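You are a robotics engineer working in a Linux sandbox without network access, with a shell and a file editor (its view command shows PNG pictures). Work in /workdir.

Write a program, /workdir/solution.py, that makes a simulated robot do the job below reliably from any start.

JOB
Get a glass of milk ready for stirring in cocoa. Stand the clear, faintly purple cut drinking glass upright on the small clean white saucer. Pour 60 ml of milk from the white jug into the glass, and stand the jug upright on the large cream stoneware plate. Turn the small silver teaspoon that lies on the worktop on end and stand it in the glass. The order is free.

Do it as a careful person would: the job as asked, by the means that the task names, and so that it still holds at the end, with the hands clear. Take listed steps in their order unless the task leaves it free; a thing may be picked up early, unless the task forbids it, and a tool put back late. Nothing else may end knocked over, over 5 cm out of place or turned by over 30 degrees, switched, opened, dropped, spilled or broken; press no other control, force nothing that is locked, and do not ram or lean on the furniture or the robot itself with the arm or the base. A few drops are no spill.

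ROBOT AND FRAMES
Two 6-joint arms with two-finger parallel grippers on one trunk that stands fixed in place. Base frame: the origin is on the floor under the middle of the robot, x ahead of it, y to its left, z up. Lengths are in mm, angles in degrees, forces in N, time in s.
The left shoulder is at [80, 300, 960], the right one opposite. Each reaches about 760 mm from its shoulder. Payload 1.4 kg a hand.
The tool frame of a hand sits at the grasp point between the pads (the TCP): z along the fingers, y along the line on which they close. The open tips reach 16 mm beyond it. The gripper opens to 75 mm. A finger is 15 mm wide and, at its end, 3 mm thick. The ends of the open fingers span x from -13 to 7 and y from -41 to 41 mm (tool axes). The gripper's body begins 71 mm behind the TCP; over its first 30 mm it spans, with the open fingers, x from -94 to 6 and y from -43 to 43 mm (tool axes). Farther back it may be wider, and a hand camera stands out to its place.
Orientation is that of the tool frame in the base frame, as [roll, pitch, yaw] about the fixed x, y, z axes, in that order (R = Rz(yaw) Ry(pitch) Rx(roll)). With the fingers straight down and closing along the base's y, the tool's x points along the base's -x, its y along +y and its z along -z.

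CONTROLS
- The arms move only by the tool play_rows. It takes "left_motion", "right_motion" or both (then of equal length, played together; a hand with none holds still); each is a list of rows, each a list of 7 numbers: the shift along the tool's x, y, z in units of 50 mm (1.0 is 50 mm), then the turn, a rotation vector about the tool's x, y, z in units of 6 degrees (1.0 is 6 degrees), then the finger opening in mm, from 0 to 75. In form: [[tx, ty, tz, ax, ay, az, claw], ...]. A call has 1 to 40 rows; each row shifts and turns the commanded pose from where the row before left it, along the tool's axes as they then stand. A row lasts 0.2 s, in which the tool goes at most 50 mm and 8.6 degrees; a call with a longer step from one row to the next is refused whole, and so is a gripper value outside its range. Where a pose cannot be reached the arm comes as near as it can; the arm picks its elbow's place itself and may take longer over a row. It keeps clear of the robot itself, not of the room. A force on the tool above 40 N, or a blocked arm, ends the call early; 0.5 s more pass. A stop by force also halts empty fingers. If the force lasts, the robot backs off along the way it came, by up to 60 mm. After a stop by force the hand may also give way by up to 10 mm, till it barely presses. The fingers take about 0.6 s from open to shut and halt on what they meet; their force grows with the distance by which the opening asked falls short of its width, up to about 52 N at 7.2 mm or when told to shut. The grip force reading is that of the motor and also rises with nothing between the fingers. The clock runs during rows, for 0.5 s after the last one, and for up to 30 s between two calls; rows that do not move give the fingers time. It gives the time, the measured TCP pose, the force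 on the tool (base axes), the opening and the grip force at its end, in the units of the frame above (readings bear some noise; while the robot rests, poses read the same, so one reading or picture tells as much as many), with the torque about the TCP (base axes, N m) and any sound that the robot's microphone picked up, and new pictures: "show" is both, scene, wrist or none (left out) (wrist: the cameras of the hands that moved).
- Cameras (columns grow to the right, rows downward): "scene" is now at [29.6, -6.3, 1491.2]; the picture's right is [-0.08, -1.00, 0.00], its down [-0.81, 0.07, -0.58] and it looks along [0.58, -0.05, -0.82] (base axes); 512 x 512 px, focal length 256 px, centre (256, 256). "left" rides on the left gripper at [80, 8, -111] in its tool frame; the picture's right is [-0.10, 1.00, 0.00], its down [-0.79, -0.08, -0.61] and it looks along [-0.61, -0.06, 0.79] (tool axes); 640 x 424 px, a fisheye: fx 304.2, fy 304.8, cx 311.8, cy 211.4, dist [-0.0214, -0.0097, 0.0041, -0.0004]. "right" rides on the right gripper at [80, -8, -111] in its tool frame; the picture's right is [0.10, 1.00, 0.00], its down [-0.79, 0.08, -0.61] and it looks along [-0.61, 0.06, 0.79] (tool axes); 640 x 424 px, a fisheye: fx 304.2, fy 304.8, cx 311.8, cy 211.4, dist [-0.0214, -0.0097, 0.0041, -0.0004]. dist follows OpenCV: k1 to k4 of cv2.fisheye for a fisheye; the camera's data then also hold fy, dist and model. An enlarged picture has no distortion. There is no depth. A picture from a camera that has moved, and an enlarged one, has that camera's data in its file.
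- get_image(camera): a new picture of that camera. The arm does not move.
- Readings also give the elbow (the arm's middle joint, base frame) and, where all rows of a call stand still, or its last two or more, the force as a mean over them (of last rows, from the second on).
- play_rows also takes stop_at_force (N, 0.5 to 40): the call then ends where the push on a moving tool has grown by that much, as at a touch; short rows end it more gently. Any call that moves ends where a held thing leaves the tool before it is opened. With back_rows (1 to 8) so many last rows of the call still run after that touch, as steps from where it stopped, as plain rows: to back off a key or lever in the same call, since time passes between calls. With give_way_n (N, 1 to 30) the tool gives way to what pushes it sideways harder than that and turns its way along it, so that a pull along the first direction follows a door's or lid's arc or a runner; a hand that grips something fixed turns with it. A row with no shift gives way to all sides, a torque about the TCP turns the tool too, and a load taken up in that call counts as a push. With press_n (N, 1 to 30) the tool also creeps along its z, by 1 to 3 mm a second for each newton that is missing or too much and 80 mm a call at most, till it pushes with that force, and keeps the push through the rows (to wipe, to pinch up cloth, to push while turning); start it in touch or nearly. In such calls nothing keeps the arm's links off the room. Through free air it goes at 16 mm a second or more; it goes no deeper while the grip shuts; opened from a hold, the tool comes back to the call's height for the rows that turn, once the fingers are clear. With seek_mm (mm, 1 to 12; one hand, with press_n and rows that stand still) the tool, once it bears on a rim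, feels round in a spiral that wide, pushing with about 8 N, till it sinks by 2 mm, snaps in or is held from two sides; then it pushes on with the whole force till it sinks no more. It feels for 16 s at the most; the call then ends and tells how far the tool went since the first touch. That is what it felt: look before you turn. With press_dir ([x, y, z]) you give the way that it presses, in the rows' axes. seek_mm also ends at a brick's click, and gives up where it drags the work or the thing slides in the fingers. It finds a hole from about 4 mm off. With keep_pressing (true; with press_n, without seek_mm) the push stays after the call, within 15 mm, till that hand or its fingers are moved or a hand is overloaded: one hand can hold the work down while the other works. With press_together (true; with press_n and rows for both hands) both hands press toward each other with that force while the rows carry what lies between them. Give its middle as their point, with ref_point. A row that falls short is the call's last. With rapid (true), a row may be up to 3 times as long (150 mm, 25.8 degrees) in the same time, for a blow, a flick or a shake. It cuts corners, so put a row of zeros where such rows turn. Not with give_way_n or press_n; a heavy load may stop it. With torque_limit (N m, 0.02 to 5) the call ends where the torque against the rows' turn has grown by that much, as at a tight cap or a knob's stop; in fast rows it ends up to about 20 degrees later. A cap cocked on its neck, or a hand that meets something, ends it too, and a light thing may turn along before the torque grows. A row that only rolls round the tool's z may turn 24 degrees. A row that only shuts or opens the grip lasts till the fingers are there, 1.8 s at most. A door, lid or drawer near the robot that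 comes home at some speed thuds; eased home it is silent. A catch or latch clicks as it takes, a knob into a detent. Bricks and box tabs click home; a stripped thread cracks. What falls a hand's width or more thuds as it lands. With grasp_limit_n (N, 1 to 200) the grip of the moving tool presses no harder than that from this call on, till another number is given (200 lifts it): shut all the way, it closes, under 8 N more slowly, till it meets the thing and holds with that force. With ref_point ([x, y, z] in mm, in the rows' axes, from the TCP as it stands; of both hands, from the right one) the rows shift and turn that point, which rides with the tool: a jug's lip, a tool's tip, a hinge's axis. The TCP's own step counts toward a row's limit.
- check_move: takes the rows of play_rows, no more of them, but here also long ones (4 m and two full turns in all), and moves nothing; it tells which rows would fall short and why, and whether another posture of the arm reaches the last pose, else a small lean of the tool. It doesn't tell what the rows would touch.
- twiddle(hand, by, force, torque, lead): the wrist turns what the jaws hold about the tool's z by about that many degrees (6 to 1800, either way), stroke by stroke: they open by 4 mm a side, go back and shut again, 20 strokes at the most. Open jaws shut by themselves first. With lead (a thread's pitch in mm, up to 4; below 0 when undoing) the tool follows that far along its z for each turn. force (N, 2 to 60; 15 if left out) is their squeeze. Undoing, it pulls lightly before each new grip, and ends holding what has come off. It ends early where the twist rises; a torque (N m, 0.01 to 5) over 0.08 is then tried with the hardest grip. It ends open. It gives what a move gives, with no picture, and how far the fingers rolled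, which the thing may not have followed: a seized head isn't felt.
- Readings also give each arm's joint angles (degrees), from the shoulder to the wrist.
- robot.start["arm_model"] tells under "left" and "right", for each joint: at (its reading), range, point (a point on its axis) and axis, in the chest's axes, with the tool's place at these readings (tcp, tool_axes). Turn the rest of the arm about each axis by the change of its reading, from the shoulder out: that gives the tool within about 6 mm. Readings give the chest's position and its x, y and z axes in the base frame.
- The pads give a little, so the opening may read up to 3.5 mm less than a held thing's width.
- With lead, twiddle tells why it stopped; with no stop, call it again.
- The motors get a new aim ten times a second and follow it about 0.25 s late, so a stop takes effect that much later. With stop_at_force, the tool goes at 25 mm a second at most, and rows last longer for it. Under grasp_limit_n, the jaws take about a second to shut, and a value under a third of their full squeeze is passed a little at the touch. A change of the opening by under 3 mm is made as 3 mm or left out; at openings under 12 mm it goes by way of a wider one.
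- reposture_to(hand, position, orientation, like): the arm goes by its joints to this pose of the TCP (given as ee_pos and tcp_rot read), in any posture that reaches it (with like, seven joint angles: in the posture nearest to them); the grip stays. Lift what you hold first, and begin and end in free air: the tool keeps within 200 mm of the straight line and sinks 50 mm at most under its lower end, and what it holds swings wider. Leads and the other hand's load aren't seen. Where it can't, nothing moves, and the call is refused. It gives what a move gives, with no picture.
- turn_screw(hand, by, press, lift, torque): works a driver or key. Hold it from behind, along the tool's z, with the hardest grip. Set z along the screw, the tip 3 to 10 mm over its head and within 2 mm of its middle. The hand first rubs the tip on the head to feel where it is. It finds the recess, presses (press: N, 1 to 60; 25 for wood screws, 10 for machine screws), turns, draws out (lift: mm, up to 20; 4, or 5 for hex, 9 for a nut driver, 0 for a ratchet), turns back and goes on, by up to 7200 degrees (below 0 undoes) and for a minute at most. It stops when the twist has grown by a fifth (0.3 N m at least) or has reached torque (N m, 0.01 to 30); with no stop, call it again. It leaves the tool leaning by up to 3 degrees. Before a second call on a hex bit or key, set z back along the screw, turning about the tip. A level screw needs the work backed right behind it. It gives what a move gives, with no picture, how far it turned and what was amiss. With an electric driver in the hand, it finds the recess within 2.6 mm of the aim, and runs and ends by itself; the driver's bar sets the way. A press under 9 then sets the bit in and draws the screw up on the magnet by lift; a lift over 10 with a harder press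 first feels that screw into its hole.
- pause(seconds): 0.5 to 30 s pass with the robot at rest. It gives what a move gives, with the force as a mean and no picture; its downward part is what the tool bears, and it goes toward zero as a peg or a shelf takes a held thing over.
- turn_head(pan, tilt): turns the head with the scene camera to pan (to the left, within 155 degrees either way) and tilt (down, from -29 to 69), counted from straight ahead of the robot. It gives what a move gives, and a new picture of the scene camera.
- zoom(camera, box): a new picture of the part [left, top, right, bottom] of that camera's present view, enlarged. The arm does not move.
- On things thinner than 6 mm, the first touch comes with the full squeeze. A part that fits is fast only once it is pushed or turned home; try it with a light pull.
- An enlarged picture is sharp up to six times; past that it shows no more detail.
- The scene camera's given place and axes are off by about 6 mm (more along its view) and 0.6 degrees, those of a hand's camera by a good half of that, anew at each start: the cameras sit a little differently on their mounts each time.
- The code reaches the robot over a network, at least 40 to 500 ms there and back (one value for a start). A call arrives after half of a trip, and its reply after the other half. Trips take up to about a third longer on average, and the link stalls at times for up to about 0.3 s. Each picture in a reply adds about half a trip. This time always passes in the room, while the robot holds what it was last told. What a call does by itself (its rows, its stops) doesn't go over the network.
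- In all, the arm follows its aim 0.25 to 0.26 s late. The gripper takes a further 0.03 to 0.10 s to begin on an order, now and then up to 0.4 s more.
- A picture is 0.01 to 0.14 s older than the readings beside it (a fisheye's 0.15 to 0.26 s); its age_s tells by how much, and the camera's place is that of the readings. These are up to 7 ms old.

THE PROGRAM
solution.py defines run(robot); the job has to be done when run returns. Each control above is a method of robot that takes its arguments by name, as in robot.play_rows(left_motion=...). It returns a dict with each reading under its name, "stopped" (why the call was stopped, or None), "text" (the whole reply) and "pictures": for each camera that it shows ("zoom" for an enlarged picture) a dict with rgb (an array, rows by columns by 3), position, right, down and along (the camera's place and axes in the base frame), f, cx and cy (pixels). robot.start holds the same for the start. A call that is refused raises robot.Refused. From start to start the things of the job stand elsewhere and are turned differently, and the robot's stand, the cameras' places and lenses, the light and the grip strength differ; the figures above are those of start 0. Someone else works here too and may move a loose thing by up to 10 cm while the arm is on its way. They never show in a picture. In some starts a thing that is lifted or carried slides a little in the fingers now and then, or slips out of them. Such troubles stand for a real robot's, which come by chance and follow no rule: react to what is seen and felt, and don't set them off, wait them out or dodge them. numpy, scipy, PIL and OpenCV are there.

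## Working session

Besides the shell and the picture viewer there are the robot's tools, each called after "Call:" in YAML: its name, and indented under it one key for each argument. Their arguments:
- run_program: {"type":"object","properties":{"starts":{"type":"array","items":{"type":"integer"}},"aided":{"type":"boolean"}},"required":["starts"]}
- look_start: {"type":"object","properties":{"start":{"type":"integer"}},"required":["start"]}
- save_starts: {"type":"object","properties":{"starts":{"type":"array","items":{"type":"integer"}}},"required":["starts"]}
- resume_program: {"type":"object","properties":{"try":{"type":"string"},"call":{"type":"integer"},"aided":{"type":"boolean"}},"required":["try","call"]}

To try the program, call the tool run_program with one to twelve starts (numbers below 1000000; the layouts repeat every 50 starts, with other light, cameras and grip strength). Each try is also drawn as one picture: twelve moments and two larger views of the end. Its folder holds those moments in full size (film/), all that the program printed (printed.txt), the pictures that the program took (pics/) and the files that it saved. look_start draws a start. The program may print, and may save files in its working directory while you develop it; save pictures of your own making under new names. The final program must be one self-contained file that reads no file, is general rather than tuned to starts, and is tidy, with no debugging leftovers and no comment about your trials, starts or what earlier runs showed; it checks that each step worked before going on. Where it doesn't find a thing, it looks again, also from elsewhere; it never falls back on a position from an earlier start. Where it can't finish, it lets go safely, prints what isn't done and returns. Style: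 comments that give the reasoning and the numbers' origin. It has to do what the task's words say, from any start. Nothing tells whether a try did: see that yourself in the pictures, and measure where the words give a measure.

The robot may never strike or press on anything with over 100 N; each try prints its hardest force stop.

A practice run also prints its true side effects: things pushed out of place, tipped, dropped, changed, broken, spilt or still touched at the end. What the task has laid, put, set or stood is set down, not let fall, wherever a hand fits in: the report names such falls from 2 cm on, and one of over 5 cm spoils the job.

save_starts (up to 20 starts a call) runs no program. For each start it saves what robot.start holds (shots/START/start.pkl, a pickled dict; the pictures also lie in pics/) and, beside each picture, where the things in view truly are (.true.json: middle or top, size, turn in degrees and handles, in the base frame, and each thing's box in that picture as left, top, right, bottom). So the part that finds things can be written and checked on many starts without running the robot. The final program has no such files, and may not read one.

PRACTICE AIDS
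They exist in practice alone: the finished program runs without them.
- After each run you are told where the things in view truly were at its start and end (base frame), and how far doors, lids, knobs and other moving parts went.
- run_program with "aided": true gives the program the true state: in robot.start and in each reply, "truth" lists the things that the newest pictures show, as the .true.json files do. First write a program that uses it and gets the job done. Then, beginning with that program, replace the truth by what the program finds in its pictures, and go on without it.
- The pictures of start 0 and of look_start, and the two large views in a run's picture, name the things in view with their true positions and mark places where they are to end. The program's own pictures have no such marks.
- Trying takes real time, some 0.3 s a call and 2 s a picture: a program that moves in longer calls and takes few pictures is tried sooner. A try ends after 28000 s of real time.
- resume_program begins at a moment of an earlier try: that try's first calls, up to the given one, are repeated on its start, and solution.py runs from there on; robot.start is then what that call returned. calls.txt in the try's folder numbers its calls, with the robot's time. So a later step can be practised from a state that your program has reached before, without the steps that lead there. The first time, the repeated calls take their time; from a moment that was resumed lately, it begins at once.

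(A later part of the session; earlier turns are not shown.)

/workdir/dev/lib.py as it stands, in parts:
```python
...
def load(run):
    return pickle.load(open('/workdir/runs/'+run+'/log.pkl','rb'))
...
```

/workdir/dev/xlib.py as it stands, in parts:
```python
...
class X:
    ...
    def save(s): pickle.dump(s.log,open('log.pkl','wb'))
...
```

Call:
run_program:
  starts: [13774,8555,629,7780,19800,5958,7273,3431,1532,11696,17437]

```text
start 13774: the program ran to its end; ended at 590 s after 230 calls; force stops 0; side effects: none; picture: runs/037_start13774/film.png
truly, at the start (base frame, mm): drinking glass middle [544.0, 217.0, 955.0], turned 45.0 degrees; saucer middle [611.0, 3.0, 910.0], turned -83.0 degrees; milk jug middle [675.0, -200.0, 950.0], turned 179.0 degrees; large stoneware plate middle [580.0, -480.0, 912.0], turned -90.0 degrees; teaspoon middle [483.0, -44.0, 907.0], turned -86.0 degrees; purple glass top [544.0, 217.0, 908.0], turned 45.0 degrees; dish brush middle [530.0, 500.0, 920.0], turned -90.0 degrees; notepad middle [747.0, -370.0, 904.0], turned -90.0 degrees; left crockery cupboard door middle [477.0, 243.0, 506.0], turned to 0.0 degrees (shut 0.0, open 108.0); side plate middle [792.0, 260.0, 910.0], turned -90.0 degrees; right crockery cupboard door middle [477.0, -165.0, 506.0], turned to 0.0 degrees (shut 0.0, open 108.0); sink plug middle [730.0, 545.0, 914.0], turned -90.0 degrees; mug middle [755.0, 82.0, 947.0], turned -115.0 degrees; mug middle [775.0, -540.0, 947.0], turned -120.0 degrees
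truly, at the end (base frame, mm): drinking glass middle [612.0, 6.0, 961.0], turned 47.0 degrees; saucer middle [611.0, 3.0, 910.0], turned -83.0 degrees; milk jug middle [569.0, -495.0, 958.0], turned -127.0 degrees; large stoneware plate middle [580.0, -480.0, 912.0], turned -90.0 degrees; teaspoon middle [628.0, 6.0, 982.0], turned 179.0 degrees; purple glass top [612.0, 6.0, 914.0], turned 47.0 degrees; dish brush middle [530.0, 500.0, 920.0], turned -90.0 degrees
truly, parts that move: left crockery cupboard door turns from 0 (shut) to 108 (open) degrees: 0 at the start, 0 to 0 on the way, 0 at the end; right crockery cupboard door turns from 0 (shut) to 108 (open) degrees: 0 at the start, 0 to 0 on the way, 0 at the end; kettle switch turns from 0 (shut) to 14 (open) degrees: 0 at the start, 0 to 0 on the way, 0 at the end; kitchen scale tare button slides from 0 (shut) to 2 (open) mm: -0 at the start, -0 to -0 on the way, -0 at the end; kettle lid turns from 0 (shut) to 82 (open) degrees: -0 at the start, -0 to -0 on the way, -0 at the end
Trouble: the glass is not where it was seen
Done; the glass holds 61 ml of milk.

start 8555: the program ran to its end; ended at 532 s after 200 calls; force stops 0; side effects: none; picture: runs/037_start8555/film.png
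truly, at the start (base frame, mm): drinking glass middle [487.0, 295.0, 955.0], turned 26.0 degrees; saucer middle [506.0, 90.0, 910.0], turned 177.0 degrees; milk jug middle [514.0, -131.0, 950.0], turned -47.0 degrees; large stoneware plate middle [480.0, -380.0, 912.0], turned -90.0 degrees; teaspoon middle [389.0, 224.0, 907.0], turned 101.0 degrees; purple glass top [487.0, 295.0, 908.0], turned 26.0 degrees; dish brush middle [430.0, 600.0, 920.0], turned -90.0 degrees; mug middle [655.0, 182.0, 947.0], turned -115.0 degrees; side plate middle [692.0, 360.0, 910.0], turned -90.0 degrees
truly, at the end (base frame, mm): drinking glass middle [507.0, 90.0, 961.0], turned 27.0 degrees; saucer middle [506.0, 90.0, 910.0], turned 178.0 degrees; milk jug middle [470.0, -397.0, 958.0], turned -106.0 degrees; large stoneware plate middle [480.0, -380.0, 912.0], turned -90.0 degrees; teaspoon middle [509.0, 88.0, 976.0], turned 163.0 degrees; purple glass top [507.0, 90.0, 914.0], turned 27.0 degrees; dish brush middle [430.0, 600.0, 920.0], turned -90.0 degrees; sink plug middle [630.0, 645.0, 914.0], turned -90.0 degrees; mug middle [675.0, -440.0, 947.0], turned -120.0 degrees; kitchen scale tare button middle [619.0, -700.0, 919.0], slid to -0.0 (shut 0.0, open 2.0); notepad middle [647.0, -270.0, 904.0], turned -90.0 degrees
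truly, parts that move: kitchen scale tare button slides from 0 (shut) to 2 (open) mm: -0 at the start, -0 to -0 on the way, -0 at the end; kettle switch turns from 0 (shut) to 14 (open) degrees: 0 at the start, 0 to 0 on the way, 0 at the end; kettle lid turns from 0 (shut) to 82 (open) degrees: -0 at the start, -0 to -0 on the way, -0 at the end; wall cupboard light button slides from 0 (shut) to 2 (open) mm: -0 at the start, -0 to -0 on the way, -0 at the end; left crockery cupboard door turns from 0 (shut) to 108 (open) degrees: 0 at the start, 0 to 0 on the way, 0 at the end
Trouble: the glass is not where it was seen
Done; the glass holds 60 ml of milk.

start 629: the program ran to its end; ended at 609 s after 244 calls; force stops 0; side effects: none; picture: runs/037_start629/film.png
truly, at the start (base frame, mm): drinking glass middle [540.0, 320.0, 955.0], turned -136.0 degrees; saucer middle [520.0, 116.0, 910.0], turned 104.0 degrees; milk jug middle [567.0, -41.0, 950.0], turned 107.0 degrees; large stoneware plate middle [530.0, -280.0, 912.0], turned -90.0 degrees; teaspoon middle [436.0, 285.0, 907.0], turned 87.0 degrees; purple glass top [540.0, 320.0, 908.0], turned -136.0 degrees; mug middle [705.0, 282.0, 947.0], turned -115.0 degrees; dish brush middle [480.0, 700.0, 920.0], turned -90.0 degrees; notepad middle [697.0, -170.0, 904.0], turned -90.0 degrees; left crockery cupboard door middle [427.0, 443.0, 506.0], turned to 0.0 degrees (shut 0.0, open 108.0); mug middle [725.0, -340.0, 947.0], turned -120.0 degrees
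truly, at the end (base frame, mm): drinking glass middle [518.0, 117.0, 961.0], turned -131.0 degrees; saucer middle [520.0, 116.0, 910.0], turned 104.0 degrees; milk jug middle [522.0, -295.0, 958.0], turned -108.0 degrees; large stoneware plate middle [530.0, -280.0, 912.0], turned -90.0 degrees; teaspoon middle [518.0, 115.0, 976.0], turned 126.0 degrees; purple glass top [518.0, 117.0, 914.0], turned -131.0 degrees; dish brush middle [480.0, 700.0, 920.0], turned -90.0 degrees; kitchen scale tare button middle [669.0, -600.0, 919.0], slid to -0.0 (shut 0.0, open 2.0)
truly, parts that move: left crockery cupboard door turns from 0 (shut) to 108 (open) degrees: 0 at the start, 0 to 0 on the way, 0 at the end; kitchen scale tare button slides from 0 (shut) to 2 (open) mm: -0 at the start, -0 to -0 on the way, -0 at the end; kettle switch turns from 0 (shut) to 14 (open) degrees: 0 at the start, 0 to 0 on the way, 0 at the end; kettle lid turns from 0 (shut) to 82 (open) degrees: -0 at the start, -0 to -0 on the way, -0 at the end; wall cupboard light button slides from 0 (shut) to 2 (open) mm: -0 at the start, -0 to -0 on the way, -0 at the end
Done; the glass holds 60 ml of milk.

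start 7780: the program ran to its end; ended at 483 s after 186 calls; force stops 0; side effects: none; picture: runs/037_start7780/film.png
truly, at the start (base frame, mm): drinking glass middle [571.0, 359.0, 955.0], turned 67.0 degrees; saucer middle [605.0, 54.0, 910.0], turned -128.0 degrees; milk jug middle [528.0, -108.0, 950.0], turned 157.0 degrees; large stoneware plate middle [530.0, -330.0, 912.0], turned -90.0 degrees; teaspoon middle [455.0, 293.0, 907.0], turned -60.0 degrees; purple glass top [571.0, 359.0, 908.0], turned 67.0 degrees; dish brush middle [480.0, 650.0, 920.0], turned -90.0 degrees; notepad middle [697.0, -220.0, 904.0], turned -90.0 degrees; left crockery cupboard door middle [427.0, 393.0, 506.0], turned to 0.0 degrees (shut 0.0, open 108.0); mug middle [705.0, 232.0, 947.0], turned -115.0 degrees; mug middle [725.0, -390.0, 947.0], turned -120.0 degrees
truly, at the end (base frame, mm): drinking glass middle [605.0, 51.0, 961.0], turned 68.0 degrees; saucer middle [605.0, 54.0, 910.0], turned -128.0 degrees; milk jug middle [521.0, -347.0, 958.0], turned -107.0 degrees; large stoneware plate middle [530.0, -330.0, 912.0], turned -90.0 degrees; teaspoon middle [607.0, 47.0, 976.0], turned -180.0 degrees; dish brush middle [480.0, 650.0, 920.0], turned -90.0 degrees; sink plug middle [680.0, 695.0, 914.0], turned -90.0 degrees; kitchen scale tare button middle [669.0, -650.0, 919.0], slid to -0.0 (shut 0.0, open 2.0)
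truly, parts that move: left crockery cupboard door turns from 0 (shut) to 108 (open) degrees: 0 at the start, 0 to 0 on the way, 0 at the end; kitchen scale tare button slides from 0 (shut) to 2 (open) mm: -0 at the start, -0 to -0 on the way, -0 at the end; kettle switch turns from 0 (shut) to 14 (open) degrees: 0 at the start, 0 to 0 on the way, 0 at the end; kettle lid turns from 0 (shut) to 82 (open) degrees: -0 at the start, -0 to -0 on the way, -0 at the end; wall cupboard light button slides from 0 (shut) to 2 (open) mm: -0 at the start, -0 to -0 on the way, -0 at the end
Done; the glass holds 58 ml of milk.

start 19800: the program ran to its end; ended at 570 s after 216 calls; force stops 0; side effects: none; picture: runs/037_start19800/film.png
truly, at the start (base frame, mm): drinking glass middle [520.0, 276.0, 955.0], turned -47.0 degrees; saucer middle [521.0, -19.0, 910.0], turned -94.0 degrees; milk jug middle [633.0, -170.0, 950.0], turned -136.0 degrees; large stoneware plate middle [530.0, -430.0, 912.0], turned -90.0 degrees; teaspoon middle [441.0, 121.0, 907.0], turned 19.0 degrees; purple glass top [520.0, 276.0, 908.0], turned -47.0 degrees; dish brush middle [480.0, 550.0, 920.0], turned -90.0 degrees; notepad middle [697.0, -320.0, 904.0], turned -90.0 degrees; left crockery cupboard door middle [427.0, 293.0, 506.0], turned to 0.0 degrees (shut 0.0, open 108.0); side plate middle [742.0, 310.0, 910.0], turned -90.0 degrees; mug middle [705.0, 132.0, 947.0], turned -115.0 degrees; right crockery cupboard door middle [427.0, -115.0, 506.0], turned to 0.0 degrees (shut 0.0, open 108.0)
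truly, at the end (base frame, mm): drinking glass middle [521.0, -19.0, 961.0], turned -84.0 degrees; saucer middle [521.0, -19.0, 910.0], turned -94.0 degrees; milk jug middle [519.0, -441.0, 958.0], turned -106.0 degrees; large stoneware plate middle [530.0, -430.0, 912.0], turned -90.0 degrees; teaspoon middle [530.0, -27.0, 980.0], turned 136.0 degrees; dish brush middle [480.0, 550.0, 920.0], turned -90.0 degrees; sink plug middle [680.0, 595.0, 914.0], turned -90.0 degrees; mug middle [725.0, -490.0, 947.0], turned -120.0 degrees
truly, parts that move: left crockery cupboard door turns from 0 (shut) to 108 (open) degrees: 0 at the start, 0 to 0 on the way, 0 at the end; right crockery cupboard door turns from 0 (shut) to 108 (open) degrees: 0 at the start, 0 to 0 on the way, 0 at the end; kettle switch turns from 0 (shut) to 14 (open) degrees: 0 at the start, 0 to 0 on the way, 0 at the end; wall cupboard light button slides from 0 (shut) to 2 (open) mm: -0 at the start, -0 to -0 on the way, -0 at the end; kettle lid turns from 0 (shut) to 82 (open) degrees: -0 at the start, -0 to -0 on the way, -0 at the end
Done; the glass holds 61 ml of milk.

start 5958: the program ran to its end; ended at 649 s after 258 calls; force stops 0; side effects: none; picture: runs/037_start5958/film.png
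truly, at the start (base frame, mm): drinking glass middle [599.0, 356.0, 955.0], turned 147.0 degrees; saucer middle [725.0, 4.0, 910.0], turned 136.0 degrees; milk jug middle [552.0, -100.0, 950.0], turned 55.0 degrees; large stoneware plate middle [630.0, -330.0, 912.0], turned -90.0 degrees; teaspoon middle [555.0, 173.0, 907.0], turned -36.0 degrees; purple glass top [599.0, 356.0, 908.0], turned 147.0 degrees; dish brush middle [580.0, 650.0, 920.0], turned -90.0 degrees; notepad middle [797.0, -220.0, 904.0], turned -90.0 degrees; mug middle [825.0, -390.0, 947.0], turned -120.0 degrees
truly, at the end (base frame, mm): drinking glass middle [722.0, 3.0, 961.0], turned 173.0 degrees; saucer middle [724.0, 4.0, 910.0], turned 136.0 degrees; milk jug middle [620.0, -341.0, 958.0], turned -130.0 degrees; large stoneware plate middle [630.0, -330.0, 912.0], turned -90.0 degrees; teaspoon middle [736.0, -3.0, 981.0], turned -179.0 degrees; purple glass top [722.0, 3.0, 914.0], turned 173.0 degrees; dish brush middle [580.0, 650.0, 920.0], turned -90.0 degrees
truly, parts that move: kitchen scale tare button slides from 0 (shut) to 2 (open) mm: -0 at the start, -0 to -0 on the way, -0 at the end; kettle switch turns from 0 (shut) to 14 (open) degrees: 0 at the start, 0 to 0 on the way, 0 at the end; kettle lid turns from 0 (shut) to 82 (open) degrees: -0 at the start, -0 to -0 on the way, -0 at the end; left crockery cupboard door turns from 0 (shut) to 108 (open) degrees: 0 at the start, 0 to 0 on the way, 0 at the end
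Done; the glass holds 61 ml of milk.

start 7273: the program ran to its end; ended at 654 s after 252 calls; force stops 0; side effects: none; picture: runs/037_start7273/film.png
truly, at the start (base frame, mm): drinking glass middle [562.0, 268.0, 955.0], turned 18.0 degrees; saucer middle [615.0, 44.0, 910.0], turned -73.0 degrees; milk jug middle [570.0, -108.0, 950.0], turned -90.0 degrees; large stoneware plate middle [530.0, -330.0, 912.0], turned -90.0 degrees; teaspoon middle [440.0, 331.0, 907.0], turned 50.0 degrees; purple glass top [562.0, 268.0, 908.0], turned 18.0 degrees; dish brush middle [480.0, 650.0, 920.0], turned -90.0 degrees; notepad middle [697.0, -220.0, 904.0], turned -90.0 degrees; left crockery cupboard door middle [427.0, 393.0, 506.0], turned to 0.0 degrees (shut 0.0, open 108.0); mug middle [705.0, 232.0, 947.0], turned -115.0 degrees; mug middle [725.0, -390.0, 947.0], turned -120.0 degrees; side plate middle [742.0, 410.0, 910.0], turned -90.0 degrees
truly, at the end (base frame, mm): drinking glass middle [618.0, 42.0, 961.0], turned 18.0 degrees; saucer middle [616.0, 44.0, 910.0], turned -73.0 degrees; milk jug middle [523.0, -343.0, 958.0], turned -105.0 degrees; large stoneware plate middle [530.0, -330.0, 912.0], turned -90.0 degrees; teaspoon middle [618.0, 39.0, 976.0], turned 156.0 degrees; dish brush middle [480.0, 650.0, 920.0], turned -90.0 degrees; sink plug middle [680.0, 695.0, 914.0], turned -90.0 degrees; kitchen scale tare button middle [669.0, -650.0, 919.0], slid to -0.0 (shut 0.0, open 2.0)
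truly, parts that move: left crockery cupboard door turns from 0 (shut) to 108 (open) degrees: 0 at the start, 0 to 0 on the way, 0 at the end; kitchen scale tare button slides from 0 (shut) to 2 (open) mm: -0 at the start, -0 to -0 on the way, -0 at the end; kettle switch turns from 0 (shut) to 14 (open) degrees: 0 at the start, 0 to 0 on the way, 0 at the end; kettle lid turns from 0 (shut) to 82 (open) degrees: -0 at the start, -0 to -0 on the way, -0 at the end; wall cupboard light button slides from 0 (shut) to 2 (open) mm: -0 at the start, -0 to -0 on the way, -0 at the end
Trouble: the glass is not where it was seen
Trouble: the jug has slid in the fingers
Trouble: the jug has slid in the fingers
Done; the glass holds 61 ml of milk.

start 3431: the program ran to its end; ended at 657 s after 275 calls; force stops 0; side effects: none; picture: runs/037_start3431/film.png
truly, at the start (base frame, mm): drinking glass middle [568.0, 282.0, 955.0], turned -90.0 degrees; saucer middle [623.0, 99.0, 910.0], turned -72.0 degrees; milk jug middle [558.0, -57.0, 950.0], turned -32.0 degrees; large stoneware plate middle [530.0, -280.0, 912.0], turned -90.0 degrees; teaspoon middle [472.0, 368.0, 907.0], turned 118.0 degrees; purple glass top [568.0, 282.0, 908.0], turned -90.0 degrees; mug middle [705.0, 282.0, 947.0], turned -115.0 degrees; dish brush middle [480.0, 700.0, 920.0], turned -90.0 degrees; notepad middle [697.0, -170.0, 904.0], turned -90.0 degrees; left crockery cupboard door middle [427.0, 443.0, 506.0], turned to 0.0 degrees (shut 0.0, open 108.0); mug middle [725.0, -340.0, 947.0], turned -120.0 degrees
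truly, at the end (base frame, mm): drinking glass middle [626.0, 98.0, 961.0], turned -88.0 degrees; saucer middle [623.0, 99.0, 910.0], turned -72.0 degrees; milk jug middle [508.0, -287.0, 958.0], turned -129.0 degrees; large stoneware plate middle [530.0, -280.0, 912.0], turned -90.0 degrees; teaspoon middle [627.0, 99.0, 976.0], turned -178.0 degrees; dish brush middle [480.0, 700.0, 920.0], turned -90.0 degrees; kitchen scale tare button middle [669.0, -600.0, 919.0], slid to -0.0 (shut 0.0, open 2.0)
truly, parts that move: left crockery cupboard door turns from 0 (shut) to 108 (open) degrees: 0 at the start, 0 to 0 on the way, 0 at the end; kitchen scale tare button slides from 0 (shut) to 2 (open) mm: -0 at the start, -0 to -0 on the way, -0 at the end; kettle switch turns from 0 (shut) to 14 (open) degrees: 0 at the start, 0 to 0 on the way, 0 at the end; kettle lid turns from 0 (shut) to 82 (open) degrees: -0 at the start, -0 to -0 on the way, -0 at the end; wall cupboard light button slides from 0 (shut) to 2 (open) mm: -0 at the start, -0 to -0 on the way, -0 at the end
Trouble: the jug has slid in the fingers
Trouble: the jug has slid in the fingers
Trouble: the jug has slid in the fingers
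Done; the glass holds 62 ml of milk.

start 1532: the program ran to its end; ended at 712 s after 309 calls; force stops 0; side effects: none; picture: runs/037_start1532/film.png
truly, at the start (base frame, mm): drinking glass middle [635.0, 366.0, 955.0], turned -77.0 degrees; saucer middle [603.0, 91.0, 910.0], turned -77.0 degrees; milk jug middle [649.0, -105.0, 950.0], turned 62.0 degrees; large stoneware plate middle [630.0, -330.0, 912.0], turned -90.0 degrees; teaspoon middle [548.0, 248.0, 907.0], turned -154.0 degrees; purple glass top [635.0, 366.0, 908.0], turned -77.0 degrees; dish brush middle [580.0, 650.0, 920.0], turned -90.0 degrees; notepad middle [797.0, -220.0, 904.0], turned -90.0 degrees; mug middle [825.0, -390.0, 947.0], turned -120.0 degrees
truly, at the end (base frame, mm): drinking glass middle [601.0, 89.0, 961.0], turned -76.0 degrees; saucer middle [602.0, 91.0, 910.0], turned -77.0 degrees; milk jug middle [624.0, -341.0, 958.0], turned -113.0 degrees; large stoneware plate middle [630.0, -330.0, 912.0], turned -90.0 degrees; teaspoon middle [602.0, 86.0, 976.0], turned 164.0 degrees; purple glass top [601.0, 89.0, 914.0], turned -76.0 degrees; dish brush middle [580.0, 650.0, 920.0], turned -90.0 degrees
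truly, parts that move: kitchen scale tare button slides from 0 (shut) to 2 (open) mm: -0 at the start, -0 to -0 on the way, -0 at the end; kettle switch turns from 0 (shut) to 14 (open) degrees: 0 at the start, 0 to 0 on the way, 0 at the end; kettle lid turns from 0 (shut) to 82 (open) degrees: -0 at the start, -0 to -0 on the way, -0 at the end; left crockery cupboard door turns from 0 (shut) to 108 (open) degrees: 0 at the start, 0 to 0 on the way, 0 at the end
Trouble: the spoon is not in the fingers
Done; the glass holds 60 ml of milk.

start 11696: the program ran to its end; ended at 591 s after 225 calls; force stops 0; side effects: none; picture: runs/037_start11696/film.png
truly, at the start (base frame, mm): drinking glass middle [536.0, 279.0, 955.0], turned 0.0 degrees; saucer middle [586.0, 107.0, 910.0], turned 172.0 degrees; milk jug middle [503.0, -60.0, 950.0], turned 98.0 degrees; large stoneware plate middle [480.0, -280.0, 912.0], turned -90.0 degrees; teaspoon middle [415.0, 310.0, 907.0], turned 126.0 degrees; purple glass top [536.0, 279.0, 908.0], turned 0.0 degrees; mug middle [655.0, 282.0, 947.0], turned -115.0 degrees; dish brush middle [430.0, 700.0, 920.0], turned -90.0 degrees; kitchen scale tare button middle [619.0, -600.0, 919.0], slid to -0.0 (shut 0.0, open 2.0); side plate middle [692.0, 460.0, 910.0], turned -90.0 degrees
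truly, at the end (base frame, mm): drinking glass middle [584.0, 107.0, 961.0], turned 0.0 degrees; saucer middle [586.0, 107.0, 910.0], turned 173.0 degrees; milk jug middle [478.0, -292.0, 958.0], turned -96.0 degrees; large stoneware plate middle [480.0, -280.0, 912.0], turned -90.0 degrees; teaspoon middle [586.0, 106.0, 976.0], turned -177.0 degrees; dish brush middle [430.0, 700.0, 920.0], turned -90.0 degrees; kitchen scale tare button middle [619.0, -600.0, 919.0], slid to -0.0 (shut 0.0, open 2.0); sink plug middle [630.0, 745.0, 914.0], turned -90.0 degrees; mug middle [675.0, -340.0, 947.0], turned -120.0 degrees; side plate middle [692.0, 460.0, 910.0], turned -90.0 degrees; kitchen scale middle [705.0, -545.0, 909.0], turned -90.0 degrees; block of cheese middle [720.0, -551.0, 933.0], turned -90.0 degrees
truly, parts that move: kitchen scale tare button slides from 0 (shut) to 2 (open) mm: -0 at the start, -0 to -0 on the way, -0 at the end; kettle switch turns from 0 (shut) to 14 (open) degrees: 0 at the start, 0 to 0 on the way, 0 at the end; kettle lid turns from 0 (shut) to 82 (open) degrees: -0 at the start, -0 to -0 on the way, -0 at the end; wall cupboard light button slides from 0 (shut) to 2 (open) mm: -0 at the start, -0 to -0 on the way, -0 at the end
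Trouble: the jug is not where it was seen
Trouble: the jug is not where it was seen
Trouble: the jug is not where it was seen
Done; the glass holds 60 ml of milk.

start 17437: the program ran to its end; ended at 777 s after 354 calls; force stops 0; side effects: none; picture: runs/037_start17437/film.png
truly, at the start (base frame, mm): drinking glass middle [571.0, 303.0, 955.0], turned -67.0 degrees; saucer middle [497.0, 148.0, 910.0], turned -27.0 degrees; milk jug middle [577.0, -8.0, 950.0], turned -174.0 degrees; large stoneware plate middle [530.0, -230.0, 912.0], turned -90.0 degrees; teaspoon middle [439.0, 318.0, 907.0], turned -47.0 degrees; purple glass top [571.0, 303.0, 908.0], turned -67.0 degrees; mug middle [705.0, 332.0, 947.0], turned -115.0 degrees; mug middle [725.0, -290.0, 947.0], turned -120.0 degrees; notepad middle [697.0, -120.0, 904.0], turned -90.0 degrees; left crockery cupboard door middle [427.0, 493.0, 506.0], turned to 0.0 degrees (shut 0.0, open 108.0); kitchen scale tare button middle [669.0, -550.0, 919.0], slid to -0.0 (shut 0.0, open 2.0)
truly, at the end (base frame, mm): drinking glass middle [495.0, 147.0, 961.0], turned -65.0 degrees; saucer middle [496.0, 148.0, 910.0], turned -27.0 degrees; milk jug middle [529.0, -242.0, 958.0], turned -85.0 degrees; large stoneware plate middle [530.0, -230.0, 912.0], turned -90.0 degrees; teaspoon middle [497.0, 146.0, 976.0], turned 160.0 degrees; purple glass top [495.0, 147.0, 914.0], turned -65.0 degrees; dish brush middle [480.0, 750.0, 920.0], turned -90.0 degrees; kitchen scale tare button middle [669.0, -550.0, 919.0], slid to -0.0 (shut 0.0, open 2.0)
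truly, parts that move: left crockery cupboard door turns from 0 (shut) to 108 (open) degrees: 0 at the start, 0 to 0 on the way, 0 at the end; kitchen scale tare button slides from 0 (shut) to 2 (open) mm: -0 at the start, -0 to -0 on the way, -0 at the end; kettle switch turns from 0 (shut) to 14 (open) degrees: 0 at the start, 0 to 0 on the way, 0 at the end; kettle lid turns from 0 (shut) to 82 (open) degrees: -0 at the start, -0 to -0 on the way, -0 at the end
Trouble: the jug has slid in the fingers
Trouble: the move was stopped: stopped in row 6 (right hand): the held thing left the tool; the commanded pose is now the measured one
Trouble: the jug has slid in the fingers
Trouble: the move was stopped: stopped in row 5 (left hand): the held thing left the tool; the commanded pose is now the measured one
Done; the glass holds 62 ml of milk.
```

```bash
cd /workdir; cmp solution.py runs/037_start17437/solution.py && cmp solution.py /tmp/final_v10.py && echo same; grep -n "NOTE\|open(\|pickle\|truth\|import \|print(" solution.py; grep -n -i "start [0-9]\|trial\|earlier run\|layout\|debug" solution.py; python - <<'EOF'
from PIL import Image, ImageDraw
import glob, json, numpy as np
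ims=[]
for s in (13774,8555,629,7780,19800,5958,7273,3431,1532,11696,17437):
    d=f'runs/037_start{s}/pics/'
    Z=[(f,json.load(open(f))) for f in sorted(glob.glob(d+'*zoom.json'))]
    pos=lambda j:(j.get('position') or j.get('camera',{}).get('position'))
    low=[f for f,j in Z if pos(j)[2]<1100]
    a=Image.open(low[-1][:-5]+'.png').rotate(180).resize((210,210))
    hi=[f for f,j in Z if pos(j)[2]>1100][-3:]
    b=Image.open(hi[1][:-5]+'.png').resize((210,210))
    im=Image.new('RGB',(420,210)); im.paste(a,(0,0)); im.paste(b,(210,0)); ImageDraw.Draw(im).text((3,3),str(s),fill='yellow'); ims.append(im)
S=Image.new('RGB',(1260,840))
for k,i in enumerate(ims): S.paste(i,(k%3*420,k//3*210))
S.save('/tmp/d3.png')
# the surveys of 17437, one after the other
d='runs/037_start17437/pics/'
Z=[(int(f[len(d):].split('_')[0]),f) for f in sorted(glob.glob(d+'*zoom.json')) if pos(json.load(open(f)))[2]>1100]
n=[k for k,_ in Z]; T=[Z[i:i+3] for i in range(len(Z)-2) if n[i+2]-n[i]==2 and n[i]>20 and n[i]-1 not in n]
S=Image.new('RGB',(1280,256*((len(T)+4)//5)))
for k,t in enumerate(T):
    im=Image.open(t[1][1][:-5]+'.png').resize((256,256)); ImageDraw.Draw(im).text((3,3),str(t[0][0]),fill='yellow'); S.paste(im,(k%5*256,k//5*256))
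S.save('/tmp/d4.png')
EOF
```

```text
same
5:import collections
6:import contextlib
7:import itertools
8:import math
10:import cv2
11:import numpy as np
12:from scipy.spatial.distance import cdist
13:from scipy.spatial.transform import Rotation
1876:                print("Trouble:", trouble)
2035:                print(f"Done; the glass holds {job.milk:.0f} ml of milk.")
2041:            print("Trouble:", trouble)
2045:    print("Not done:", "; ".join(job.undone()))
```

View /tmp/d3.png

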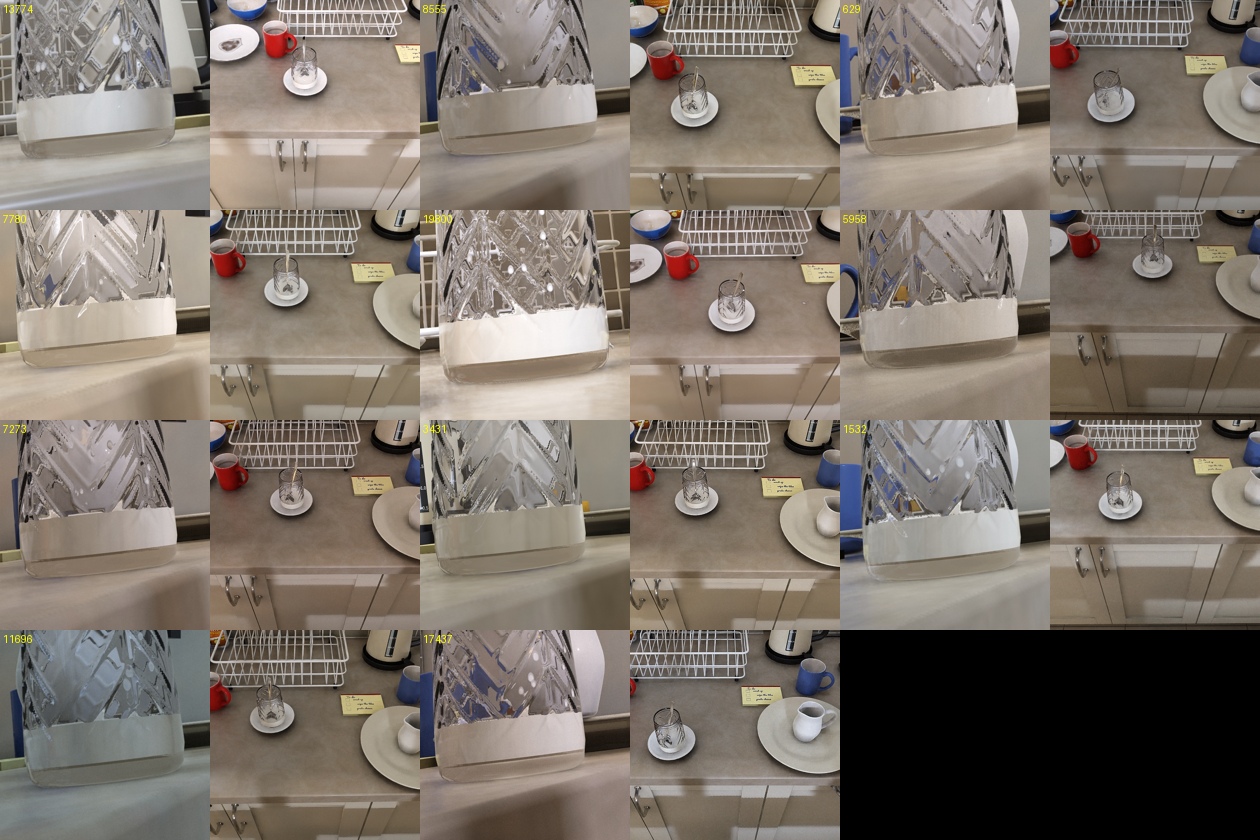

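View /tmp/d4.png

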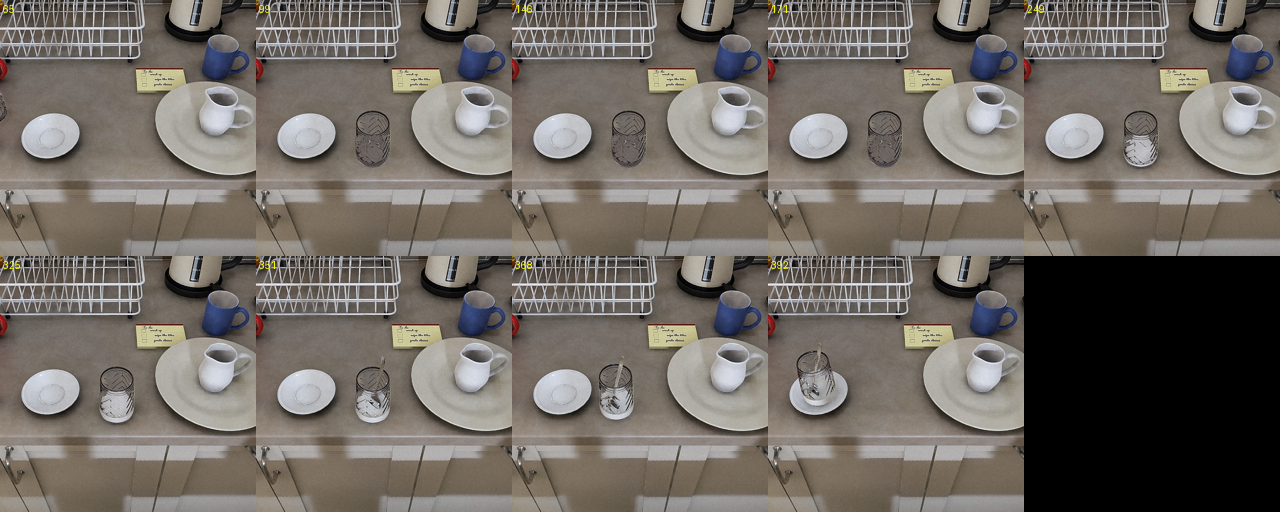

